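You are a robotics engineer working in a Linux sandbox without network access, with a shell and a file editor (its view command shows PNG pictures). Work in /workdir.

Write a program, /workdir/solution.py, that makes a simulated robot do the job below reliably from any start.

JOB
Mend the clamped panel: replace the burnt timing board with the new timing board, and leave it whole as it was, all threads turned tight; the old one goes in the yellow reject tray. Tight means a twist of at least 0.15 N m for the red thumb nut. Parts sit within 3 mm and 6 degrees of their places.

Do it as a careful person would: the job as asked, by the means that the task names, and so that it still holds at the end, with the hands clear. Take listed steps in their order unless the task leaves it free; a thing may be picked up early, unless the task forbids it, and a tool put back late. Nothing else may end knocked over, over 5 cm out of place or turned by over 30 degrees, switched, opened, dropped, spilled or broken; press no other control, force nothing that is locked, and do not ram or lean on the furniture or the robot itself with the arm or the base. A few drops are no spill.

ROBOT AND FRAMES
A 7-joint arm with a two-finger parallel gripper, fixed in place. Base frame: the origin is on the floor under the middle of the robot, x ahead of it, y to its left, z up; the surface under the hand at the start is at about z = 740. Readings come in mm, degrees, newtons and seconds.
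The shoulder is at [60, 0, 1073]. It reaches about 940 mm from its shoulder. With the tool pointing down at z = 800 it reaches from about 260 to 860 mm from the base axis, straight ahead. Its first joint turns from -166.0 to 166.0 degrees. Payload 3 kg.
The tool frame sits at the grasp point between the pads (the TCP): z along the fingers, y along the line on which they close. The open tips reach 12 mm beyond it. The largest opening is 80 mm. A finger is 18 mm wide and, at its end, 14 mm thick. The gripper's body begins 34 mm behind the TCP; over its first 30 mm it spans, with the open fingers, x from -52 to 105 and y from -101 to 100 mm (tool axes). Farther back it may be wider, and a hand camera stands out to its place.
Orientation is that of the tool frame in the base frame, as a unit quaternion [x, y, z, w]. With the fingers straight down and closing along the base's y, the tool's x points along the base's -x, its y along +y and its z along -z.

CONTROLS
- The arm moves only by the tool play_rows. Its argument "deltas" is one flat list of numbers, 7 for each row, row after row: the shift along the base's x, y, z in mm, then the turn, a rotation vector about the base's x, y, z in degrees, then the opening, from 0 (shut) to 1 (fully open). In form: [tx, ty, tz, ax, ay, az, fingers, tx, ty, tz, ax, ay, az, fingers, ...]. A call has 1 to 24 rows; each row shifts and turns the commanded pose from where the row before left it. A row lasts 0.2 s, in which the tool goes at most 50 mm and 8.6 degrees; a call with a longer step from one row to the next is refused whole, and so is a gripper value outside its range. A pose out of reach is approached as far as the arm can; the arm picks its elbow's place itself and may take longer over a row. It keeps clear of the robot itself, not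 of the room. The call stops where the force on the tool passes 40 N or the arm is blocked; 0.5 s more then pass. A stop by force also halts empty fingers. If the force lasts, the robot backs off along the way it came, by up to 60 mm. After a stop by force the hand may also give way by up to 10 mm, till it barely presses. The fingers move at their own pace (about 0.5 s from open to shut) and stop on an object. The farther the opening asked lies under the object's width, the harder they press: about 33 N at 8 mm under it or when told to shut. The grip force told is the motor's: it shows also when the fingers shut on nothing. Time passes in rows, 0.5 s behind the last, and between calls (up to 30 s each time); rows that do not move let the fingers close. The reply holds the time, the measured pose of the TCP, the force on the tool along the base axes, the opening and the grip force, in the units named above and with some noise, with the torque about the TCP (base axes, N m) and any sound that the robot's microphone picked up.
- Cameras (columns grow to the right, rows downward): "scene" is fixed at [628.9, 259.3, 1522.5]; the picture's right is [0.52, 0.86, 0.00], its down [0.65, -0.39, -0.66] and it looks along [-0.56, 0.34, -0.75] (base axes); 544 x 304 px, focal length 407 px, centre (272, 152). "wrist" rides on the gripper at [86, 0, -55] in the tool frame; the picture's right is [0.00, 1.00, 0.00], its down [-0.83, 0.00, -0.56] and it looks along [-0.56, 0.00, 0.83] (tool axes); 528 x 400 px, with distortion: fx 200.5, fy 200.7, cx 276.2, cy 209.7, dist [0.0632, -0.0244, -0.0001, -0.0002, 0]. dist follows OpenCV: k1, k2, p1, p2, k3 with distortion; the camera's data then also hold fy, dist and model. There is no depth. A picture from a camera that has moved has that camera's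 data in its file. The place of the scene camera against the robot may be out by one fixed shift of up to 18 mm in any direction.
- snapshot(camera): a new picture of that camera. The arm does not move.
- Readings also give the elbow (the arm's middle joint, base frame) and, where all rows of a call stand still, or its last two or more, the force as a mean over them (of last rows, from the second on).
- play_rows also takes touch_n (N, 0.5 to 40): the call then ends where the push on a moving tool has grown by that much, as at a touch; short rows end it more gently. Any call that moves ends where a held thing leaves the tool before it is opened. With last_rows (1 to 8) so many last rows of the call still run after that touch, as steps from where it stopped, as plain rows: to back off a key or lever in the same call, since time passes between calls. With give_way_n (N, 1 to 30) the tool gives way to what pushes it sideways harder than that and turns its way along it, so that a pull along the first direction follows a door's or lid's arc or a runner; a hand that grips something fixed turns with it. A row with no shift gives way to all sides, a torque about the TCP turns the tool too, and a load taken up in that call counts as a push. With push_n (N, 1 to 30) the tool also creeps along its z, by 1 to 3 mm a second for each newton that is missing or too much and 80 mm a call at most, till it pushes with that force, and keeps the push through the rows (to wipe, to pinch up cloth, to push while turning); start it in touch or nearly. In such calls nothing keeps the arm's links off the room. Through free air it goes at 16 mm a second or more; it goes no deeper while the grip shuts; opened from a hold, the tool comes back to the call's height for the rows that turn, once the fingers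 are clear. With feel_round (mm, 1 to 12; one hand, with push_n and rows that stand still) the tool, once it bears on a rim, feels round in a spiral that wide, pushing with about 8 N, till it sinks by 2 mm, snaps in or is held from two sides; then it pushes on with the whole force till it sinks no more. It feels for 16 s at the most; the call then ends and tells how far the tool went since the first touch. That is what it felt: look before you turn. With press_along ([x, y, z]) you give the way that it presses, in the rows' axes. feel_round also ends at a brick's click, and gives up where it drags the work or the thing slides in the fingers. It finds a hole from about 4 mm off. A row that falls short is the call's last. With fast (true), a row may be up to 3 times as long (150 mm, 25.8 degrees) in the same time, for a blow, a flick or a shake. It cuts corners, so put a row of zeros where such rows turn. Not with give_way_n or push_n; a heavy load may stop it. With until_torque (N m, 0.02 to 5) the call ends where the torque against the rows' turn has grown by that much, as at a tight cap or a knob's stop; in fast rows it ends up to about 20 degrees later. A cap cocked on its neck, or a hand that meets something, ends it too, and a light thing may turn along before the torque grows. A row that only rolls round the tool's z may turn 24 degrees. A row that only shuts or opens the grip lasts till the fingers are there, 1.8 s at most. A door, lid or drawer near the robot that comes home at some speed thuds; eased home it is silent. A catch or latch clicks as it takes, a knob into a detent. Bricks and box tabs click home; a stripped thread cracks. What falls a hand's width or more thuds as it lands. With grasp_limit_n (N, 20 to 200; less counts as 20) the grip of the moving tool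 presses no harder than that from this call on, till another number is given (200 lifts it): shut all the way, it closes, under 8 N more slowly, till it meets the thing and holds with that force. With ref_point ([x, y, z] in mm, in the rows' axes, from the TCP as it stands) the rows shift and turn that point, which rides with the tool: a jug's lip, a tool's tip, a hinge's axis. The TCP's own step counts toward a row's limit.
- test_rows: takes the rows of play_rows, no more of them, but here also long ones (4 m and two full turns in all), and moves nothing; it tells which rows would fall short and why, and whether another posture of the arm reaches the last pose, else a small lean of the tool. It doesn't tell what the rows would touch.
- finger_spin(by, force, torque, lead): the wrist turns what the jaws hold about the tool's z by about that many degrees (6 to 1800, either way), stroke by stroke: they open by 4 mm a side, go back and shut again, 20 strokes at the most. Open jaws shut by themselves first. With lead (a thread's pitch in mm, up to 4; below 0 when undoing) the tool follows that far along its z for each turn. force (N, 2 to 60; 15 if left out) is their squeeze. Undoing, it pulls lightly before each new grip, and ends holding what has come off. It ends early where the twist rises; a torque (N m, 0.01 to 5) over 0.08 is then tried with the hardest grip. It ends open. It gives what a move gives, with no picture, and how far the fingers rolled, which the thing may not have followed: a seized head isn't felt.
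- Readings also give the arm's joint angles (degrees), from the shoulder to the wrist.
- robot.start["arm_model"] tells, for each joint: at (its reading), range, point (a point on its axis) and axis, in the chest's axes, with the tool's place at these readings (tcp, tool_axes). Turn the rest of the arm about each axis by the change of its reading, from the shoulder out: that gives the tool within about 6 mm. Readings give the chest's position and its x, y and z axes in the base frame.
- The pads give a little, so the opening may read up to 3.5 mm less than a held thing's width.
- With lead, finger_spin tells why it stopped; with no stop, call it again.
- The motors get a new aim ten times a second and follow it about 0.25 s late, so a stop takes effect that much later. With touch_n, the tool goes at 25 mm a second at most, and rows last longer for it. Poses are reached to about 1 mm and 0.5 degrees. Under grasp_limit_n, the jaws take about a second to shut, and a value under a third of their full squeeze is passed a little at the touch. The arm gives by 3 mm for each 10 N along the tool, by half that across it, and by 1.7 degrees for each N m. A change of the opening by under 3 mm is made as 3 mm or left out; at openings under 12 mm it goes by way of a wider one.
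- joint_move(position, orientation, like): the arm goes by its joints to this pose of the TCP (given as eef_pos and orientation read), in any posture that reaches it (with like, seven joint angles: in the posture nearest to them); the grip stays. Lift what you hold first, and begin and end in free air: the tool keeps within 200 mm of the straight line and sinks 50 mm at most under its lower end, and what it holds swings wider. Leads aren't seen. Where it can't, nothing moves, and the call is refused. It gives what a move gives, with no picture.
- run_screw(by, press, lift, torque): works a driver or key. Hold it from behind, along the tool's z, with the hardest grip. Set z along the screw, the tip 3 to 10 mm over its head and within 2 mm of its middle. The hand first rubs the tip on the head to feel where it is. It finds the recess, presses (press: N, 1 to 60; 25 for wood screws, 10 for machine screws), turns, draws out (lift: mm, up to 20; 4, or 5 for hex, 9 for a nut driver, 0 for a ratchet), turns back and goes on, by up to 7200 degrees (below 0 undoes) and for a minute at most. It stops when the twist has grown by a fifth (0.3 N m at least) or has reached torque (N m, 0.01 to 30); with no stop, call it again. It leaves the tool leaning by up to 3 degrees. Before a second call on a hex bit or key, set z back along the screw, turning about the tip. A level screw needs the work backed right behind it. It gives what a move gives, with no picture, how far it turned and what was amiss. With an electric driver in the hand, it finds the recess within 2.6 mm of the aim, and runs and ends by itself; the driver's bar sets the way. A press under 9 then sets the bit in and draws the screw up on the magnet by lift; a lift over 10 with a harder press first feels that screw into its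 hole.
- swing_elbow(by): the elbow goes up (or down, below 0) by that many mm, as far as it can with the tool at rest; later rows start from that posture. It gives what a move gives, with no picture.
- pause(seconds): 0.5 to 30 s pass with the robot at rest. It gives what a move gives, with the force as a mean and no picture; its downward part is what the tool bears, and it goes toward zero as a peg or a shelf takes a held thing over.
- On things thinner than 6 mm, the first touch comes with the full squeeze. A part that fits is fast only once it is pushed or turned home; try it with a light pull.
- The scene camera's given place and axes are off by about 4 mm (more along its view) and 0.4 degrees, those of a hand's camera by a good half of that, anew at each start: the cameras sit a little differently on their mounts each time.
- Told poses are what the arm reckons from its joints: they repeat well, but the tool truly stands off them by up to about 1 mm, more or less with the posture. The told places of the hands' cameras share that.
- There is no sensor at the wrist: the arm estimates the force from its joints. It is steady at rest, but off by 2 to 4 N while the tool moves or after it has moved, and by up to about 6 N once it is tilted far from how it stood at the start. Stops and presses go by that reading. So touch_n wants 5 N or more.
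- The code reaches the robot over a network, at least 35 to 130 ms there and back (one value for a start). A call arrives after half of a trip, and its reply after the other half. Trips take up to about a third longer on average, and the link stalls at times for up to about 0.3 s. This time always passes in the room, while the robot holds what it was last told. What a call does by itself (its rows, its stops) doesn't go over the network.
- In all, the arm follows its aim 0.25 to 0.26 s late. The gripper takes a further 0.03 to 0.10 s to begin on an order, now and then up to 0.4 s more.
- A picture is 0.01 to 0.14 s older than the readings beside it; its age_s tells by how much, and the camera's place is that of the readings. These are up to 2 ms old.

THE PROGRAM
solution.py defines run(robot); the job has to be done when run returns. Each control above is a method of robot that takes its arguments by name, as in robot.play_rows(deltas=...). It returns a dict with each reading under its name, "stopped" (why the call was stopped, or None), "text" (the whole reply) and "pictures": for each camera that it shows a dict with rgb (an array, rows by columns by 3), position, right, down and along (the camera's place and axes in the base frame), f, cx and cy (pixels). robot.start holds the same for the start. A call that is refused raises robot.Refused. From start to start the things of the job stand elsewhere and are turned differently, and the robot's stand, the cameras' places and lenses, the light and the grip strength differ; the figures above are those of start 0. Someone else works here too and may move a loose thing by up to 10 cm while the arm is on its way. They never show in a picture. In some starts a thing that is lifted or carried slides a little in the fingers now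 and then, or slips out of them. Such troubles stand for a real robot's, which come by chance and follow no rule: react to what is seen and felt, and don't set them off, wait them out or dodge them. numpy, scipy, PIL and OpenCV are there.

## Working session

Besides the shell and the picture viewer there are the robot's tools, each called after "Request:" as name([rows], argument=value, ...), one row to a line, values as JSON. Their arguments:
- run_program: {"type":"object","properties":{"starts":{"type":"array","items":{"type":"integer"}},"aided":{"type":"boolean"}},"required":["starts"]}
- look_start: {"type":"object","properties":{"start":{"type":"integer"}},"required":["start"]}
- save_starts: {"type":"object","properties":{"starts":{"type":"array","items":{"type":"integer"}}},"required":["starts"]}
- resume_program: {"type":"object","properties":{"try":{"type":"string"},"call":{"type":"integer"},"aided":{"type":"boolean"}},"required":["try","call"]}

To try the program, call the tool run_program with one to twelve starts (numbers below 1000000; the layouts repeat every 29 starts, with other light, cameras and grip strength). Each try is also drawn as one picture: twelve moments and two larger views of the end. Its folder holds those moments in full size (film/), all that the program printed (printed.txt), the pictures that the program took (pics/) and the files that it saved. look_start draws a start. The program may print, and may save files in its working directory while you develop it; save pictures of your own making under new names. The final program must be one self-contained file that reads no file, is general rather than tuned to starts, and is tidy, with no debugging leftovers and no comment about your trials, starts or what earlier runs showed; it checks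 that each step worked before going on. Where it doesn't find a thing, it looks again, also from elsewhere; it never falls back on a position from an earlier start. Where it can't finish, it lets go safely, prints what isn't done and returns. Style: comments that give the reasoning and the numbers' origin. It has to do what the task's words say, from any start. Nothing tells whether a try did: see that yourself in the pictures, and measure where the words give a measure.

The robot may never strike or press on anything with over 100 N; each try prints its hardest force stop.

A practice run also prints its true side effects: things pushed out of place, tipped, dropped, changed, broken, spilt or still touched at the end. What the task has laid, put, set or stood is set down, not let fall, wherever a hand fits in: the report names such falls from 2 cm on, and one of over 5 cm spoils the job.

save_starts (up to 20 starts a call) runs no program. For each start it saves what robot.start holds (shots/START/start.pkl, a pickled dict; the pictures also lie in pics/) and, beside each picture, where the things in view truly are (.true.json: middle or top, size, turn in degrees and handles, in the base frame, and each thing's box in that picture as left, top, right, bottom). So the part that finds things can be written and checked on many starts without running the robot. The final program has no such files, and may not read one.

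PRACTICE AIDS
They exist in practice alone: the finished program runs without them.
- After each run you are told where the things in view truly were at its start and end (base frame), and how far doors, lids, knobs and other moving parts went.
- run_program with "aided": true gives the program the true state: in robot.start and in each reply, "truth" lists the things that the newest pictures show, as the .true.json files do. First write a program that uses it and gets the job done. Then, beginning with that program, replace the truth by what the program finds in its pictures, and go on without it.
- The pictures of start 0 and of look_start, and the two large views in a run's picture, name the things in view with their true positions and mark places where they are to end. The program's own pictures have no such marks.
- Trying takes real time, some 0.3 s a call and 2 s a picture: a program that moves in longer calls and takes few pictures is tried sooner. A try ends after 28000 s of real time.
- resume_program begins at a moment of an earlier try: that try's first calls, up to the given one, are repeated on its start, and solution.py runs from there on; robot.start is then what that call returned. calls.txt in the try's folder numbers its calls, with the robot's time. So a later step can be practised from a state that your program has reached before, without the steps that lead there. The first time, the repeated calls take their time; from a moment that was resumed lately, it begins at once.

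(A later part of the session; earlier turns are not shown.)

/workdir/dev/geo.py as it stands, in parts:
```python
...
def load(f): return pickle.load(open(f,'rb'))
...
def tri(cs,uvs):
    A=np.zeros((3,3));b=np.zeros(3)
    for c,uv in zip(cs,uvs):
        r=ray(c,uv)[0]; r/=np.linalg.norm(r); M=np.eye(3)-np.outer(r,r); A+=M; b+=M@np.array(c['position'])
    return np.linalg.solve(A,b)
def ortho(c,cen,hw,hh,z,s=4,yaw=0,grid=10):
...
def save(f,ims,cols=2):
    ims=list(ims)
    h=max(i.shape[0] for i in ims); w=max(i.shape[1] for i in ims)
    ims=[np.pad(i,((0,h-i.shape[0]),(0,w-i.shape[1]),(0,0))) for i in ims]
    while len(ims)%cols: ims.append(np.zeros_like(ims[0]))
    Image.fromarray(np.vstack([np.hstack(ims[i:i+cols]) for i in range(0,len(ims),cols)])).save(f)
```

View /workdir/pics/m.png

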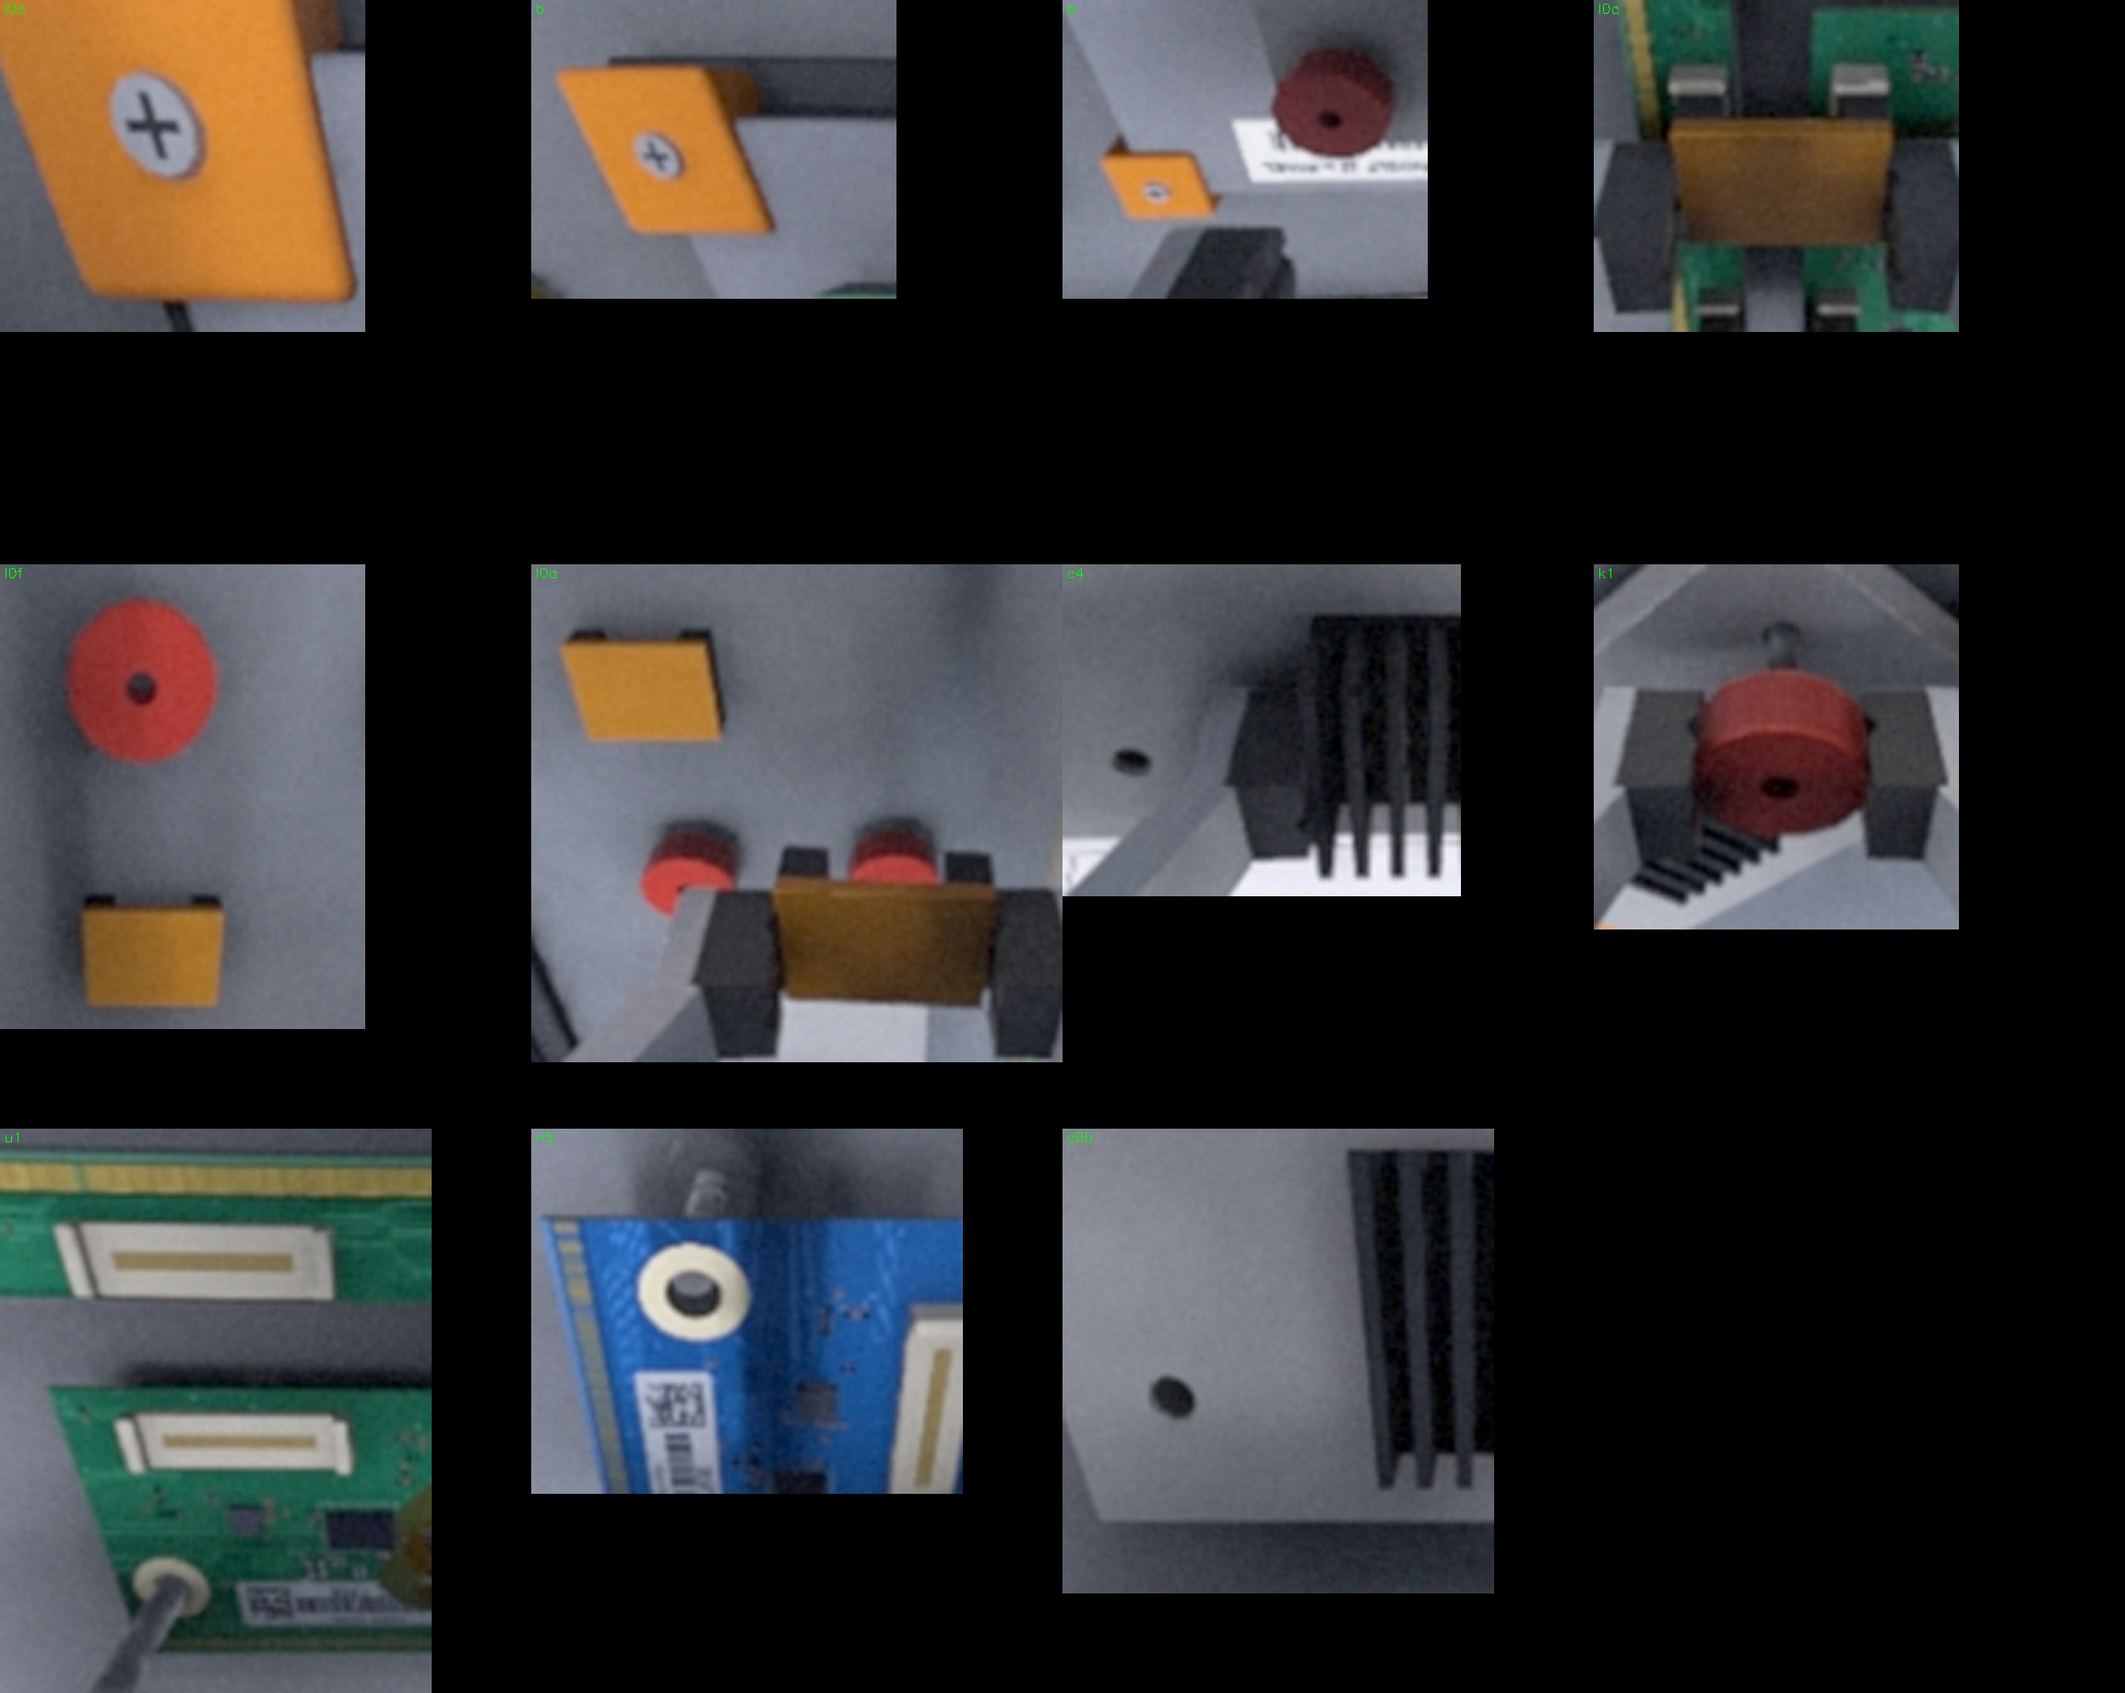

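```bash
cd /workdir; python - <<'E'
import sys; sys.path.insert(0,'dev')
from geo import *
c=load('runs/003_start0/b.pkl'); print({k:v for k,v in c.items() if k not in('rgb','truth')})
c2=load('runs/003_start0/c.pkl'); a=load('runs/003_start0/a.pkl')
# screws
print(tri([c,c2,a],[(78,92),(78,170),(171,146)])-[80,613,0])
print(tri([c,c2,a],[(467,92),(473,170),(380,147)])-[80,613,0])
print(tri([c,a],[(158,257),(198,241)])-[80,613,0])
print(tri([c,a],[(390,257),(352,241)])-[80,613,0])
print(tri([c,c2,a],[(211,236),(211,305),(238,224)])-[80,613,0])
u=load('runs/007_start0/u1.pkl')
save('pics/m.png',[ortho(c,(80,590),140,110,769,s=3),ortho(u,(80,590),140,110,773,s=3)],2)
st=pickle.load(open('shots/1/start.pkl','rb')); print(st['orientation'],st['eef_pos'])
E
```

```text
{'position': array([ 80.3, 513.8, 914.1]), 'right': array([-1.    , -0.0013,  0.0046]), 'down': array([0.0015, 0.8268, 0.5625]), 'along': array([-0.0046,  0.5625, -0.8268]), 'f': 200.5, 'cx': 276.2, 'cy': 209.7, 'fy': 200.7, 'dist': array([ 0.0632, -0.0244, -0.0001, -0.0002,  0.    ]), 'model': 'radial', 'age_s': 0.095, 'eef_pos': None, 'orientation': None, 'grip_width': None}
[123.35817386 -86.541289   764.5938131 ]
[-120.9698194   -86.49199989  764.46637745]
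[127.56010026  68.1069985  758.74444055]
[-120.43718647   62.59593699  764.71757062]
[4.80207426e+01 1.02648847e-02 8.02036644e+02]
[0.0, 1.0, 0.0, 0.0] [366.3, 279.9, 1089.6]
```

View /workdir/pics/m.png

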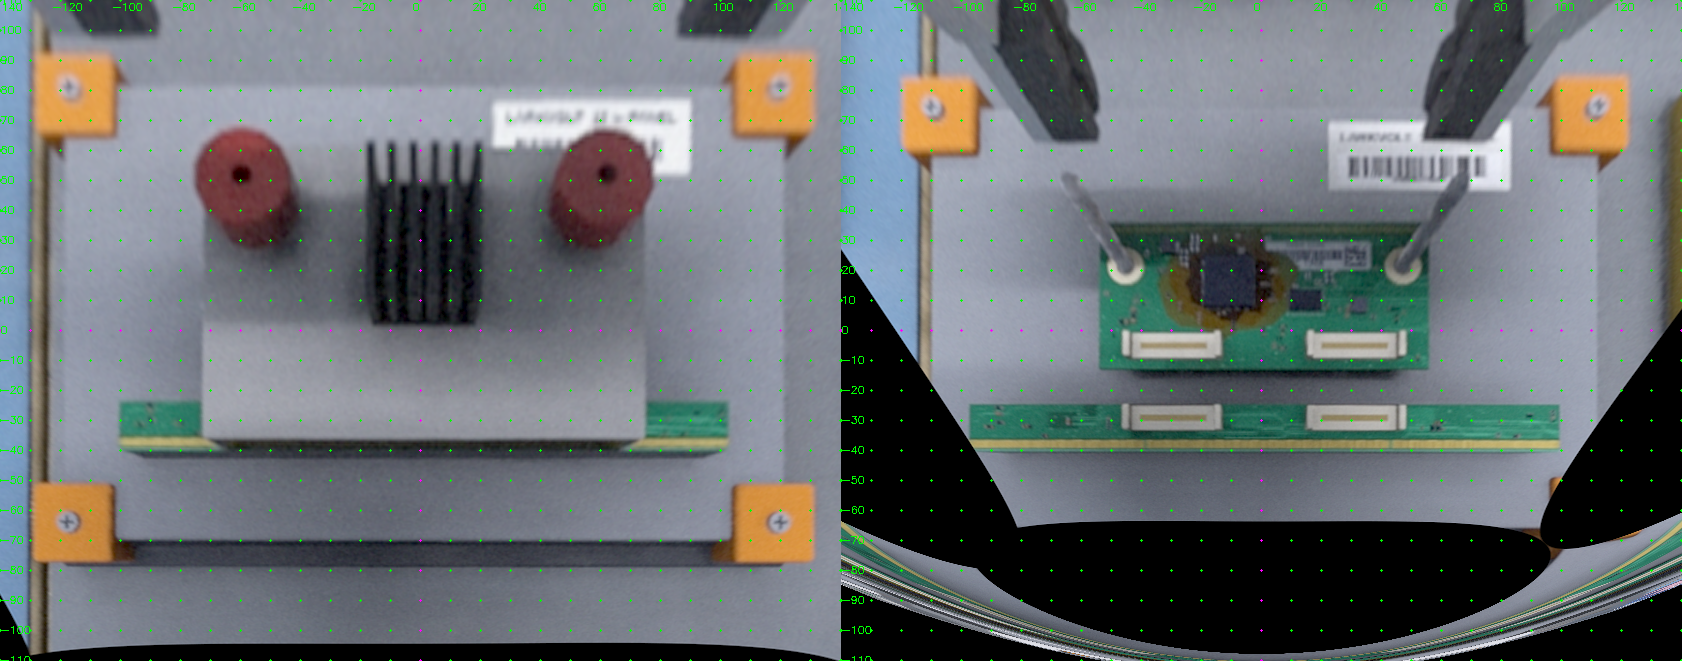

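```bash
mkdir -p /workdir/src; cd /workdir; cat > src/a_core.py <<'E'
import cv2
import numpy as np
from scipy.ndimage import map_coordinates
from scipy.optimize import least_squares
from scipy.spatial.transform import Rotation

# ---------------------------------------------------------------- poses

def pose(x=0.0, y=0.0, z=0.0, yaw=0.0):
    """A level frame as a 4 x 4 matrix."""
    frame = np.eye(4)
    frame[:3, :3] = Rotation.from_euler("z", yaw, degrees=True).as_matrix()
    frame[:3, 3] = x, y, z
    return frame


DOWN = np.diag([1.0, -1.0, -1.0, 1.0])  # turns a level frame into a tool that points down


def moved(frame, step):
    """The frame shifted by step[:3] and turned about its origin by step[3:] (base axes)."""
    new = frame.copy()
    new[:3, :3] = Rotation.from_rotvec(step[3:], degrees=True).as_matrix() @ frame[:3, :3]
    new[:3, 3] += step[:3]
    return new


def between(start, end):
    """The step that moved() needs to get from one frame to the other."""
    turn = Rotation.from_matrix(end[:3, :3] @ start[:3, :3].T).as_rotvec(degrees=True)
    return np.r_[end[:3, 3] - start[:3, 3], turn]


def place(frame, points):
    return np.asarray(points, float) @ frame[:3, :3].T + frame[:3, 3]


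def inverse(frame):
    return np.linalg.inv(frame)


def yaw_of(frame):
    return np.degrees(np.arctan2(frame[1, 0], frame[0, 0]))


def tilt_of(frame):
    return np.degrees(np.arccos(np.clip(abs(frame[2, 2]), 0, 1)))


def wrap(angle, period=360.0):
    return (angle + period / 2) % period - period / 2


# ---------------------------------------------------------------- pictures

# Weights of red, green and blue that make a part stand out from what lies round it.
TINTS = {
    "orange": (1, 0, -1), "not orange": (-1, 0, 1), "red": (1, -1, 0), "blue": (-1, 0, 1),
    "green": (-1, 1, 0), "cream": (1, 0, 0), "light": (0.4, 0.4, 0.2), "dark": (-0.4, -0.4, -0.2),
}


class View:
    """One picture with its camera. `mount` is the camera's error in its own axes."""

    def __init__(self, picture, mount=np.zeros(6), tool=None, opening=0.0):
        self.rgb = np.asarray(picture["rgb"], np.float32)
        self.told = np.eye(4)
        self.told[:3] = np.column_stack([picture[k] for k in ("right", "down", "along", "position")])
        self.camera = self.told @ moved(np.eye(4), mount)
        self.focal = np.array([picture["f"], picture.get("fy", picture["f"])], float)
        self.centre = np.array([picture["cx"], picture["cy"]], float)
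        self.dist = np.array(picture.get("dist", np.zeros(5)), float)
        self.tool = tool
        self.clear = np.ones(self.rgb.shape[:2], np.uint8)
        if tool is not None:
            self._mask_hand(opening)

    def _mask_hand(self, opening):
        """Blanks the gripper's body and the fingers, which slant outward from the pads."""
        self.clear[int(0.94 * len(self.clear)):] = 0
        for side in (1, -1):
            corners = [(x, side * (opening / 2 + y), z)
                       for z, half, ys in ((13, 10, (0, 14)), (-10, 10, (0, 16)), (-34, 12, (9, 31)))
                       for x in (-half, half) for y in ys]
            pixels = self.project(place(self.tool, corners))
            cv2.fillConvexPoly(self.clear, cv2.convexHull(pixels.round().astype(np.int32)), 0)

    def project(self, points, camera=None):
        local = place(inverse(self.camera if camera is None else camera), points)
        xy = local[..., :2] / np.maximum(local[..., 2:], 1e-6)
        x, y = xy[..., 0], xy[..., 1]
        # The lens formula folds back beyond the picture's corners (r * r = 3), so it is held there.
        r2 = np.minimum(x * x + y * y, 3.0)
        k1, k2, p1, p2, k3 = self.dist
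        xy = xy * (1 + r2 * (k1 + r2 * (k2 + r2 * k3)) + 2 * (p1 * y + p2 * x).clip(-0.1, 0.1))[..., None]
        return (xy + r2[..., None] * [p2, p1]) * self.focal + self.centre

    def shows(self, pixels):
        """Which of these pixels lie in the picture and aren't hidden by the hand."""
        height, width = self.clear.shape
        u, v = np.moveaxis(np.round(pixels).clip(-1, 10000).astype(int), -1, 0)
        inside = (u >= 0) & (u < width) & (v >= 0) & (v < height)
        return inside & (self.clear[v.clip(0, height - 1), u.clip(0, width - 1)] > 0)

    def tint(self, name):
        return cv2.GaussianBlur(self.rgb @ np.float32(TINTS[name]), (0, 0), 0.7)

    def from_above(self, frame, half_x, half_y, cell):
        """The frame's xy plane as a map (rows along y, columns along x), and where it is seen."""
        x, y = np.meshgrid(np.arange(-half_x, half_x + cell / 2, cell),
                           np.arange(-half_y, half_y + cell / 2, cell))
        pixels = self.project(place(frame, np.stack([x, y, 0 * x], -1))).clip(-9, 9999)
        rgb = cv2.remap(self.rgb, pixels.astype(np.float32), None, cv2.INTER_LINEAR)
        return rgb, self.shows(pixels)


# ---------------------------------------------------------------- outlines and their fit

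class Outline:
    """Points along an edge of a part, across which a tint falls outward.

    `wall` is the depth of a wall of the same colour under the edge: where that wall faces
    the camera, the visible border is its foot. None leaves those points out.
    """

    def __init__(self, points, normals, tint, wall=0.0, weight=1.0):
        self.points, self.normals = np.array(points, float), np.array(normals, float)
        self.tint, self.wall, self.weight = tint, wall, weight


def ring(x, y, z, radius, tint, count=16, **options):
    angles = np.arange(count) * 2 * np.pi / count
    normals = np.column_stack([np.cos(angles), np.sin(angles), 0 * angles])
    return Outline(np.array([x, y, z]) + radius * normals, normals, tint, **options)


def box(x, y, z, length, width, tint, counts=(8, 8), sides=("+x", "-x", "+y", "-y"), **options):
    points, normals = [], []
    for side in sides:
        axis, sign = "xy".index(side[1]), float(side[0] + "1")
        size = np.array([length, width, 0.0])
        normal, along = sign * np.eye(3)[axis], np.eye(3)[1 - axis]
        for share in (np.arange(counts[1 - axis]) + 1) / (counts[1 - axis] + 1) - 0.5:
            points.append(np.array([x, y, z]) + size * (normal / 2 + share * along))
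            normals.append(normal)
    return Outline(points, normals, tint, **options)


def find_edges(view, outlines, frame, reach):
    """Looks for each outline point's edge within `reach` pixels across it.

    Gives the points (part axes), the picture's directions across the edge, the edge's place
    along these, its weight, and the number of points that should have been seen.
    """
    found, expected = [], 0
    offsets = np.arange(-np.ceil(reach) - 1, np.ceil(reach) + 1.1, 0.5)
    eye = place(inverse(frame), view.camera[:3, 3])
    tints = {name: view.tint(name) for name in {outline.tint for outline in outlines}}
    for outline in outlines:
        points, normals = outline.points.copy(), outline.normals
        facing = np.sum((eye - points) * normals, 1) > 0
        if outline.wall:
            points[facing, 2] -= outline.wall
        pixels = view.project(place(frame, points))
        along = view.project(place(frame, points + 0.2 * np.cross(normals, [0, 0, 1]))) - pixels
        along /= np.linalg.norm(along, axis=1, keepdims=True) + 1e-9
        across = along[:, ::-1] * [1, -1]
        outward = view.project(place(frame, points + 0.2 * normals)) - pixels
        across *= np.sign(np.sum(across * outward, 1))[:, None]
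        seen = view.shows(pixels) & view.shows(pixels + 2 * across) & view.shows(pixels - 2 * across)
        if outline.wall is None:
            seen &= ~facing
        line = pixels[:, None] + offsets[:, None] * across[:, None]
        profile = np.mean([map_coordinates(tints[outline.tint], (line + s * along[:, None]).T[::-1],
                                           order=1, mode="nearest").T for s in (-0.7, 0.7)], 0)
        fall = profile[:, :-2] - profile[:, 2:]
        # Of two like edges the nearer one counts.
        best = np.argmax((fall * (1 - 0.5 * (offsets[1:-1] / offsets[-1]) ** 2))[:, 1:-1], 1) + 1
        before, peak, after = (fall[np.arange(len(best)), best + i] for i in (-1, 0, 1))
        shift = offsets[best + 1] + 0.25 * (after - before) / np.maximum(2 * peak - before - after, 1e-6)
        good = seen & (peak > 3.5) & (peak >= np.maximum(before, after))  # 3.5 levels is over the grain
        weight = outline.weight * np.clip(peak / 10, 0, 1)
        rows = np.column_stack([points, across, np.sum(pixels * across, 1) + shift, weight])
        found.append(rows[good])
        expected += seen.sum()
    found = np.vstack(found)
    return found[:, :3], found[:, 3:5], found[:, 5], found[:, 6], expected
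E
cat > dev/lib.py <<'E'
import sys,pickle,json,glob
sys.path.insert(0,'/workdir/dev')
from PIL import Image
for f in sorted(glob.glob('/workdir/src/*.py')): exec(compile(open(f).read(),f,'exec'))
def ld(f):
    if f.endswith('.pkl'): return pickle.load(open(f,'rb'))
    d=json.load(open(f[:-4]+'.json')); d['rgb']=np.array(Image.open(f).convert('RGB')); return d
TC=np.eye(4); 
_a=np.radians(34.1)
TC[:3]=np.column_stack([[0,1,0],[-np.cos(_a),0,-np.sin(_a)],[-np.sin(_a),0,np.cos(_a)],[86,0,-55]])
def mkview(f,mount=np.zeros(6),w=80):
    d=ld(f); v=View(d); return View(d,mount,v.told@inverse(TC),w)
def draw(v,items,sc=2,crop=None,label=''):
    im=cv2.resize((255*(v.rgb/255)**0.75).astype(np.uint8),None,fx=sc,fy=sc,interpolation=cv2.INTER_CUBIC)
    cs,_=cv2.findContours(cv2.resize(1-v.clear,None,fx=sc,fy=sc,interpolation=0),cv2.RETR_LIST,cv2.CHAIN_APPROX_SIMPLE); cv2.drawContours(im,cs,-1,(255,255,0),1)
    for outl,fr in items:
        eye=place(inverse(fr),v.camera[:3,3])
        for o in outl:
            p=o.points.copy(); fa=np.sum((eye-p)*o.normals,1)>0
            if o.wall: p[fa,2]-=o.wall
            if o.wall is None: p=p[~fa]
            for u in v.project(place(fr,p)).clip(-99,3000): cv2.circle(im,tuple(np.round(((u+.5)*sc-.5)*16).astype(int).tolist()),14,(0,255,0),-1,cv2.LINE_AA,4)
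    if crop: im=np.ascontiguousarray(im[int(crop[1]*sc):int(crop[3]*sc),int(crop[0]*sc):int(crop[2]*sc)])
    cv2.putText(im,label,(4,14),0,0.5,(255,255,255),1)
    return im
from geo import save
np.set_printoptions(precision=2,suppress=True,linewidth=200)
E
cat > dev/m1.py <<'E'
exec(open('/workdir/dev/lib.py').read())
R='runs/'
closed=[(R+'003_start0/'+n+'.pkl',80) for n in('a','b','c')]
opened=[(R+'006_start0/'+n+'.pkl',80) for n in('u0','u1','u2','u3','u4')]+[(R+'007_start0/l0a.pkl',39),(R+'007_start0/l1a.pkl',39)]
nolink=[(R+'007_start0/u1.pkl',80),(R+'007_start0/u2.pkl',80),(R+'008_start0/b0.pkl',38)]
G0=dict(cx=122,cy0=-87,cy1=63,cz=766,cs=26,sx=122,sy0=-87,sy1=63,sz=766.5,sr=4,stl=200,stw=16,sty=-55,stz=773,nr=12.7,nh=2.5,rr=6.2,bl=112,bw=50,bz=773.6,by=-10,ll=26,lw=31,ly=-40,lx=30,lz=784,lt=1.6)
def shape(g,kind):
    o=[]
    for s in(1,-1):
        for y,sy in((g['cy0'],g['sy0']),(g['cy1'],g['sy1'])):
            o+=[box(s*g['cx'],y,g['cz'],g['cs'],g['cs'],'orange',(5,5),wall=None),ring(s*g['sx'],sy,g['sz'],g['sr'],'not orange',12)]
    o.append(box(0,g['sty'],g['stz'],g['stl'],g['stw'],'green',(2,3),sides=('+x','-x'),wall=None))
    if kind==0:
        for s in(1,-1): o+=[ring(s*47,0,804,g['nr'],'red',24,wall=14),ring(s*47,0,804,g['nh'],'dark',8)]
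    else:
        o+=[box(0,g['by'],g['bz'],g['bl'],g['bw'],'green',(10,10),sides=('+x','-x'))]+[ring(s*47,0,g['bz'],g['rr'],'cream',16) for s in(1,-1)]
        if kind==1: o+=[box(s*g['lx'],g['ly'],g['lz'],g['ll'],g['lw'],'orange',(8,8),wall=g['lt']) for s in(1,-1)]
    return o
P=pose(80,613,0)
mount=np.r_[TC[:3,:3].T@[0,.8,-2.4],0,0,0]
keys=list(G0); g=dict(G0)
data=[(f,w,0) for f,w in closed]+[(f,w,1) for f,w in opened]+[(f,w,2) for f,w in nolink]
import copy
for reach in(5,4,3,2,2):
    obs=[]
    for f,w,k in data:
        v=mkview(f,mount,w)
        for j,o in enumerate(shape(g,k)):
            p,n,d,wt,e=find_edges(v,[o],P,reach)
            if len(p)==0: continue
            idx=np.argmin(np.linalg.norm(p[:,None,:2]-o.points[None,:,:2],axis=2),1); low=np.abs(p[:,2]-o.points[idx,2])>1e-6
            obs.append((v,k,j,idx,low,n,d,wt))
    def res(x):
        gg=dict(zip(keys,x[6:])); S=[shape(gg,k) for k in range(3)]; M=moved(np.eye(4),x[:6]); r=[]
        for v,k,j,idx,low,n,d,wt in obs:
            o=S[k][j]; p=o.points[idx].copy(); p[low,2]-=o.wall or 0
            r.append(wt*(np.sum(v.project(place(P,p),v.told@M)*n,1)-d))
        return np.concatenate(r+[(x[6:]-np.array([G0[k] for k in keys]))*0.05])
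    s=least_squares(res,np.r_[mount,[g[k] for k in keys]],loss='cauchy',f_scale=0.5,max_nfev=12,x_scale=1.0)
    mount=s.x[:6]; g=dict(zip(keys,s.x[6:])); print(reach,'mount',mount,'tool',TC[:3,:3]@mount[:3],'med',np.median(np.abs(s.fun)))
print({k:round(float(v),2) for k,v in g.items()})
save('pics/m.png',[draw(mkview(f,mount,w),[(shape(g,k),P)],1.5) for f,w,k in [data[i] for i in(1,4,7,8)]],2)
E
time python dev/m1.py
```

```text
5 mount [ 0.64  0.25 -1.13 -0.13  0.15 -0.01] tool [ 0.43  0.64 -1.07] med 0.39216915645901906
4 mount [ 0.58  0.17 -1.04 -0.15  0.18 -0.01] tool [ 0.44  0.58 -0.96] med 0.3581495645552195
3 mount [ 0.6   0.22 -0.98 -0.16  0.18 -0.02] tool [ 0.37  0.6  -0.93] med 0.3388719181408744
2 mount [ 0.65  0.29 -1.   -0.14  0.17 -0.02] tool [ 0.32  0.65 -0.99] med 0.2744032711042905
2 mount [ 0.63  0.29 -1.01 -0.15  0.18 -0.02] tool [ 0.32  0.63 -1.  ] med 0.27677963502887337
{'cx': 122.19, 'cy0': -86.62, 'cy1': 64.27, 'cz': 763.45, 'cs': 27.15, 'sx': 122.84, 'sy0': -86.37, 'sy1': 64.39, 'sz': 764.56, 'sr': 3.98, 'stl': 200.88, 'stw': 15.96, 'sty': -54.84, 'stz': 772.09, 'nr': 11.7, 'nh': 2.33, 'rr': 6.1, 'bl': 111.56, 'bw': 49.98, 'bz': 772.8, 'by': -10.17, 'll': 26.07, 'lw': 31.03, 'ly': -39.71, 'lx': 30.02, 'lz': 783.41, 'lt': 0.5}
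real	0m15.604s
user	0m18.725s
sys	0m0.332s
```

View /workdir/pics/m.png

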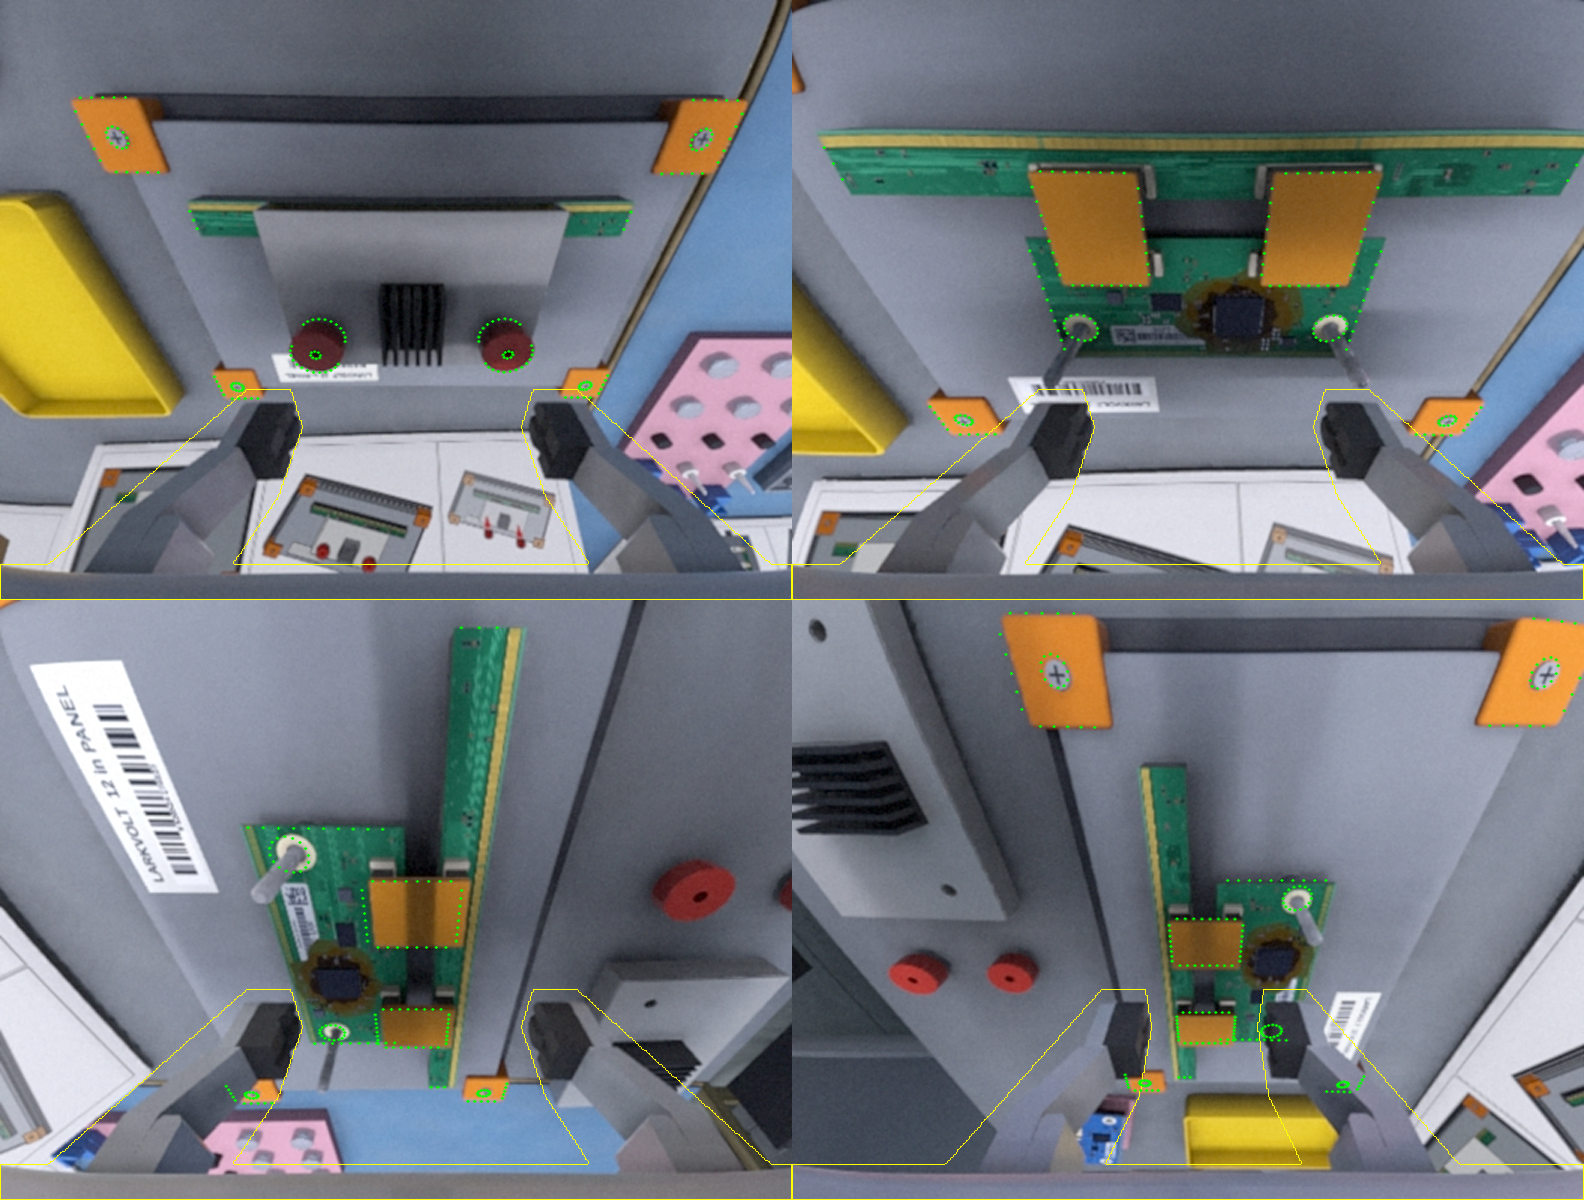

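```bash
cd /workdir; python - <<'E'
s=open('dev/m1.py').read()
s=s.replace("G0=dict(","G0=dict(px=0,py=0,pyaw=0,").replace("r.append(wt*(np.sum(v.project(place(P,p),v.told@M)*n,1)-d))","r.append(wt*(np.sum(v.project(place(PP,p),v.told@M)*n,1)-d))")
s=s.replace("M=moved(np.eye(4),x[:6]); r=[]","M=moved(np.eye(4),x[:6]); r=[]; PP=pose(80+gg['px'],613+gg['py'],0,gg['pyaw'])")
s=s.replace("for reach in(5,4,3,2,2):","for reach in(6,6,5,4,3,2,2):").replace("f_scale=0.5","f_scale=reach/4")
s=s.replace("g=dict(zip(keys,s.x[6:]));","g=dict(zip(keys,s.x[6:])); P=pose(80+g['px'],613+g['py'],0,g['pyaw']);")
s+='''
for f,w,k in data:
    v=mkview(f,mount,w); F=P.copy()
    for reach in(4,2):
        p,n,d,wt,e=find_edges(v,shape(g,k),F,reach)
        r=least_squares(lambda x: wt*(np.sum(v.project(place(moved(F,np.r_[x[:3],0,0,x[3]]),p))*n,1)-d),np.zeros(4),loss='cauchy',f_scale=.5); F=moved(F,np.r_[r.x[:3],0,0,r.x[3]])
    print(f,round(yaw_of(v.tool)),between(P,F)[[0,1,2,5]],round(np.median(abs(r.fun)),2),len(p),e)
'''
open('dev/m1.py','w').write(s)
E
python dev/m1.py
```

```text
6 mount [-0.24 -0.38 -1.32 -0.13  0.1   0.1 ] tool [ 1.05 -0.24 -0.88] med 0.3227849464184942
6 mount [-0.25 -0.5  -1.17 -0.13  0.1   0.13] tool [ 1.07 -0.25 -0.68] med 0.3268232851524431
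5 mount [-0.24 -0.48 -1.22 -0.13  0.09  0.13] tool [ 1.08 -0.24 -0.74] med 0.3229338885573725
4 mount [-0.27 -0.45 -1.24 -0.13  0.1   0.12] tool [ 1.07 -0.27 -0.77] med 0.31928101314719015
3 mount [-0.29 -0.37 -1.31 -0.13  0.11  0.11] tool [ 1.04 -0.29 -0.88] med 0.3128333990735257
2 mount [-0.29 -0.4  -1.27 -0.14  0.11  0.13] tool [ 1.04 -0.29 -0.82] med 0.2899157229443503
2 mount [-0.28 -0.37 -1.26 -0.13  0.1   0.13] tool [ 1.01 -0.28 -0.83] med 0.28776871091622525
{'px': 1.1, 'py': -1.05, 'pyaw': -0.15, 'cx': 123.78, 'cy0': -86.05, 'cy1': 65.74, 'cz': 761.89, 'cs': 27.3, 'sx': 123.74, 'sy0': -85.92, 'sy1': 65.74, 'sz': 763.35, 'sr': 3.96, 'stl': 200.42, 'stw': 15.97, 'sty': -54.7, 'stz': 772.13, 'nr': 11.6, 'nh': 2.29, 'rr': 6.11, 'bl': 111.9, 'bw': 50.0, 'bz': 772.34, 'by': -9.93, 'll': 26.05, 'lw': 30.69, 'ly': -39.71, 'lx': 30.0, 'lz': 783.35, 'lt': 0.68}
runs/003_start0/a.pkl -90 [ 0.57  0.04 -0.01 -0.1 ] 0.12 130 158
runs/003_start0/b.pkl -90 [-0.19 -0.09 -0.27  0.03] 0.19 119 160
runs/003_start0/c.pkl -90 [-0.2   0.14  0.19 -0.  ] 0.18 71 104
runs/006_start0/u0.pkl -90 [ 0.21 -0.24 -0.28 -0.01] 0.14 173 206
runs/006_start0/u1.pkl -90 [-0.11  0.19  0.12  0.05] 0.16 129 163
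runs/006_start0/u2.pkl -90 [0.04 0.19 0.07 0.04] 0.14 121 158
runs/006_start0/u3.pkl -180 [-0.44  0.07  0.11  0.1 ] 0.16 113 144
runs/006_start0/u4.pkl 0 [ 0.2  -0.09 -0.04 -0.12] 0.13 113 144
runs/007_start0/l0a.pkl -180 [-0.07  0.01  0.21  0.06] 0.15 138 159
runs/007_start0/l1a.pkl -180 [-0.04 -0.21 -0.01 -0.01] 0.17 105 138
runs/007_start0/u1.pkl -90 [-0.15 -0.06 -0.07  0.01] 0.11 77 99
runs/007_start0/u2.pkl 180 [ 0.1  -0.12  0.49 -0.02] 0.13 69 79
runs/008_start0/b0.pkl -90 [ 0.21  0.63  0.03 -0.16] 0.24 94 118
```

```bash
cd /workdir; python - <<'E'
s=open('src/a_core.py').read()
s=s.replace('''        self.clear = np.ones(self.rgb.shape[:2], np.uint8)
''','''        self.tints = {}
        self.clear = np.ones(self.rgb.shape[:2], np.uint8)
''')
s=s.replace('''        return cv2.GaussianBlur(self.rgb @ np.float32(TINTS[name]), (0, 0), 0.7)
''','''        if name not in self.tints:
            self.tints[name] = cv2.GaussianBlur(self.rgb @ np.float32(TINTS[name]), (0, 0), 0.7)
        return self.tints[name]
''')
s=s.replace('''    tints = {name: view.tint(name) for name in {outline.tint for outline in outlines}}
''','').replace("tints[outline.tint]","view.tint(outline.tint)")
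s=s.replace('''            corners = [(x, side * (opening / 2 + y), z)
                       for z, half, ys in ((13, 10, (0, 14)), (-10, 10, (0, 16)), (-34, 12, (9, 31)))
                       for x in (-half, half) for y in ys]
            pixels = self.project(place(self.tool, corners))
            cv2.fillConvexPoly(self.clear, cv2.convexHull(pixels.round().astype(np.int32)), 0)
''','''            for piece in (((10.5, 0, 13), (-8, 0, 14)), ((-2, 8, 16), (-34, 16, 29))):
                self.blank(place(self.tool, [(x, side * (opening / 2 + y), z) for z, *ys in piece
                                             for y in ys for x in (-9.5, 9.5)]))

    def blank(self, points):
        """Takes what lies behind a body with these corners out of the picture."""
        pixels = self.project(points).clip(-2000, 2000).round().astype(np.int32)
        cv2.fillConvexPoly(self.clear, cv2.convexHull(pixels), 0)
''')
s=s.replace("from scipy.optimize import least_squares\n","")
s+='''

def fit(views, outlines, frame, slack, reaches=(7, 4, 2.5), mount_slack=None):
    """Moves a frame till its outlines lie on the pictures' edges.

    `slack` tells how far the frame may be off (three shifts in mm, three turns in degrees).
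    With `mount_slack` the camera's mount is fitted too. Gives the frame, the share of the
    outline that was met within a pixel, and the mount.
    """
    slack = np.r_[slack, mount_slack] if mount_slack is not None else np.array(slack, float)
    change, share = np.zeros(len(slack)), 0.0

    def misses(change):
        trial = moved(frame, change[:6])
        cameras = [v.told @ moved(np.eye(4), change[6:]) if len(change) > 6 else None for v in views]
        return np.concatenate([np.sum(view.project(place(trial, points), camera) * across, 1) - edge
                               for view, camera, (points, across, edge, _, _)
                               in zip(views, cameras, edges)])

    for reach in reaches:
        edges = [find_edges(view, outlines, moved(frame, change[:6]), reach) for view in views]
        weights = np.concatenate([edge[3] for edge in edges])
        if len(weights) < 12:
            return frame, 0.0, change[6:]
        for _ in range(5):  # Gauss-Newton; edges far off the rest count for little
            miss = misses(change)
            slopes = np.column_stack([(misses(change + 0.01 * unit) - miss) / 0.01
                                      for unit in np.eye(len(change))])
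            weighted = slopes.T * weights / (1 + (miss / (reach / 4)) ** 2) / EDGE_NOISE ** 2
            change = change - np.linalg.solve(weighted @ slopes + np.diag(slack ** -2),
                                              weighted @ miss + change * slack ** -2)
        if len(change) > 6:
            for view in views:
                view.camera = view.told @ moved(np.eye(4), change[6:])
        share = np.sum(abs(misses(change)) < 1.0) / sum(edge[4] for edge in edges)
    return moved(frame, change[:6]), share, change[6:]


# Hue range (degrees) and least saturation of each colour, wide enough for shade and colour cast.
COLOURS = {"red": (-18, 13, 0.42), "orange": (15, 43, 0.55), "yellow": (43, 66, 0.55),
           "green": (125, 180, 0.35), "blue": (203, 240, 0.62)}


def coloured(rgb, colour):
    """Where a picture has that colour. Black is what is under half as bright as its surroundings."""
    hue, saturation, value = cv2.split(cv2.cvtColor(cv2.GaussianBlur(rgb, (0, 0), 0.7), cv2.COLOR_RGB2HSV))
    if colour == "black":
        return value < 0.5 * cv2.morphologyEx(value, cv2.MORPH_CLOSE, np.ones((45, 45), np.uint8))
    low, high, least = COLOURS[colour]
    return ((hue - low) % 360 < high - low) & (saturation > least) & (value > 18)


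def patches(view, frame, colour, radius, bridge=1):
    """The patches of a colour on a frame's plane: (frame along the long side, length, width)."""
    rgb, seen = view.from_above(frame, radius, radius, 1.0)
    mask = (coloured(rgb, colour) & seen).astype(np.uint8)
    mask = cv2.morphologyEx(mask, cv2.MORPH_CLOSE, np.ones((bridge, bridge), np.uint8))
    mask = cv2.morphologyEx(mask, cv2.MORPH_OPEN, np.ones((4, 4), np.uint8))
    found = []
    for contour in cv2.findContours(mask, cv2.RETR_LIST, cv2.CHAIN_APPROX_SIMPLE)[0]:
        (x, y), (length, width), angle = cv2.minAreaRect(contour)
        if length < width:
            length, width, angle = width, length, angle + 90
        found.append((frame @ pose(x - radius, y - radius, 0, angle), length, width))
    return found
'''
s=s.replace('''# ---------------------------------------------------------------- outlines and their fit
''','''# ---------------------------------------------------------------- outlines and their fit

EDGE_NOISE = 0.7  # pixels; more than one edge point's scatter, since neighbours err alike

''')
open('src/a_core.py','w').write(s)
E
cat > dev/m2.py <<'E'
exec(open('/workdir/dev/lib.py').read())
R='runs/'
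mount=np.array([-0.28,-0.37,-1.26,-0.13,0.1,0.13]); P=pose(81.1,611.95,740,-0.15)
v=mkview(R+'012_start0/c7.pkl',mount,40); v2=mkview(R+'012_start0/c0b.pkl',mount,40); v3=mkview(R+'003_start0/b.pkl',mount,80); v4=mkview(R+'012_start0/c4.pkl',mount,30)
from geo import ortho
def orth(v,F,hx,hy,cell=.25,grid=10):
    im,_=v.from_above(F,hx,hy,cell); im=(255*(im.clip(0,255)/255)**.6).astype(np.uint8)
    for x in range(-(hx//grid)*grid,hx+1,grid):
        for y in range(-(hy//grid)*grid,hy+1,grid): cv2.circle(im,(int((x+hx)/cell),int((y+hy)/cell)),1,(0,255,0) if x and y else (255,0,255),-1)
    return np.ascontiguousarray(im[::-1])
v5=mkview(R+'007_start0/u2.pkl',mount,80); v6=mkview(R+'010_start0/n4.pkl',mount,49)
save('pics/m.png',[orth(v,P@pose(0,-20,50),80,60),orth(v,P@pose(0,-20,65),80,60),orth(v5,P@pose(0,-20,34),80,60),orth(mkview(R+'008_start0/b4.pkl',mount,31),P@pose(0,-20,31),80,60)],2)
E
python dev/m2.py
```

```text
(no output)
```

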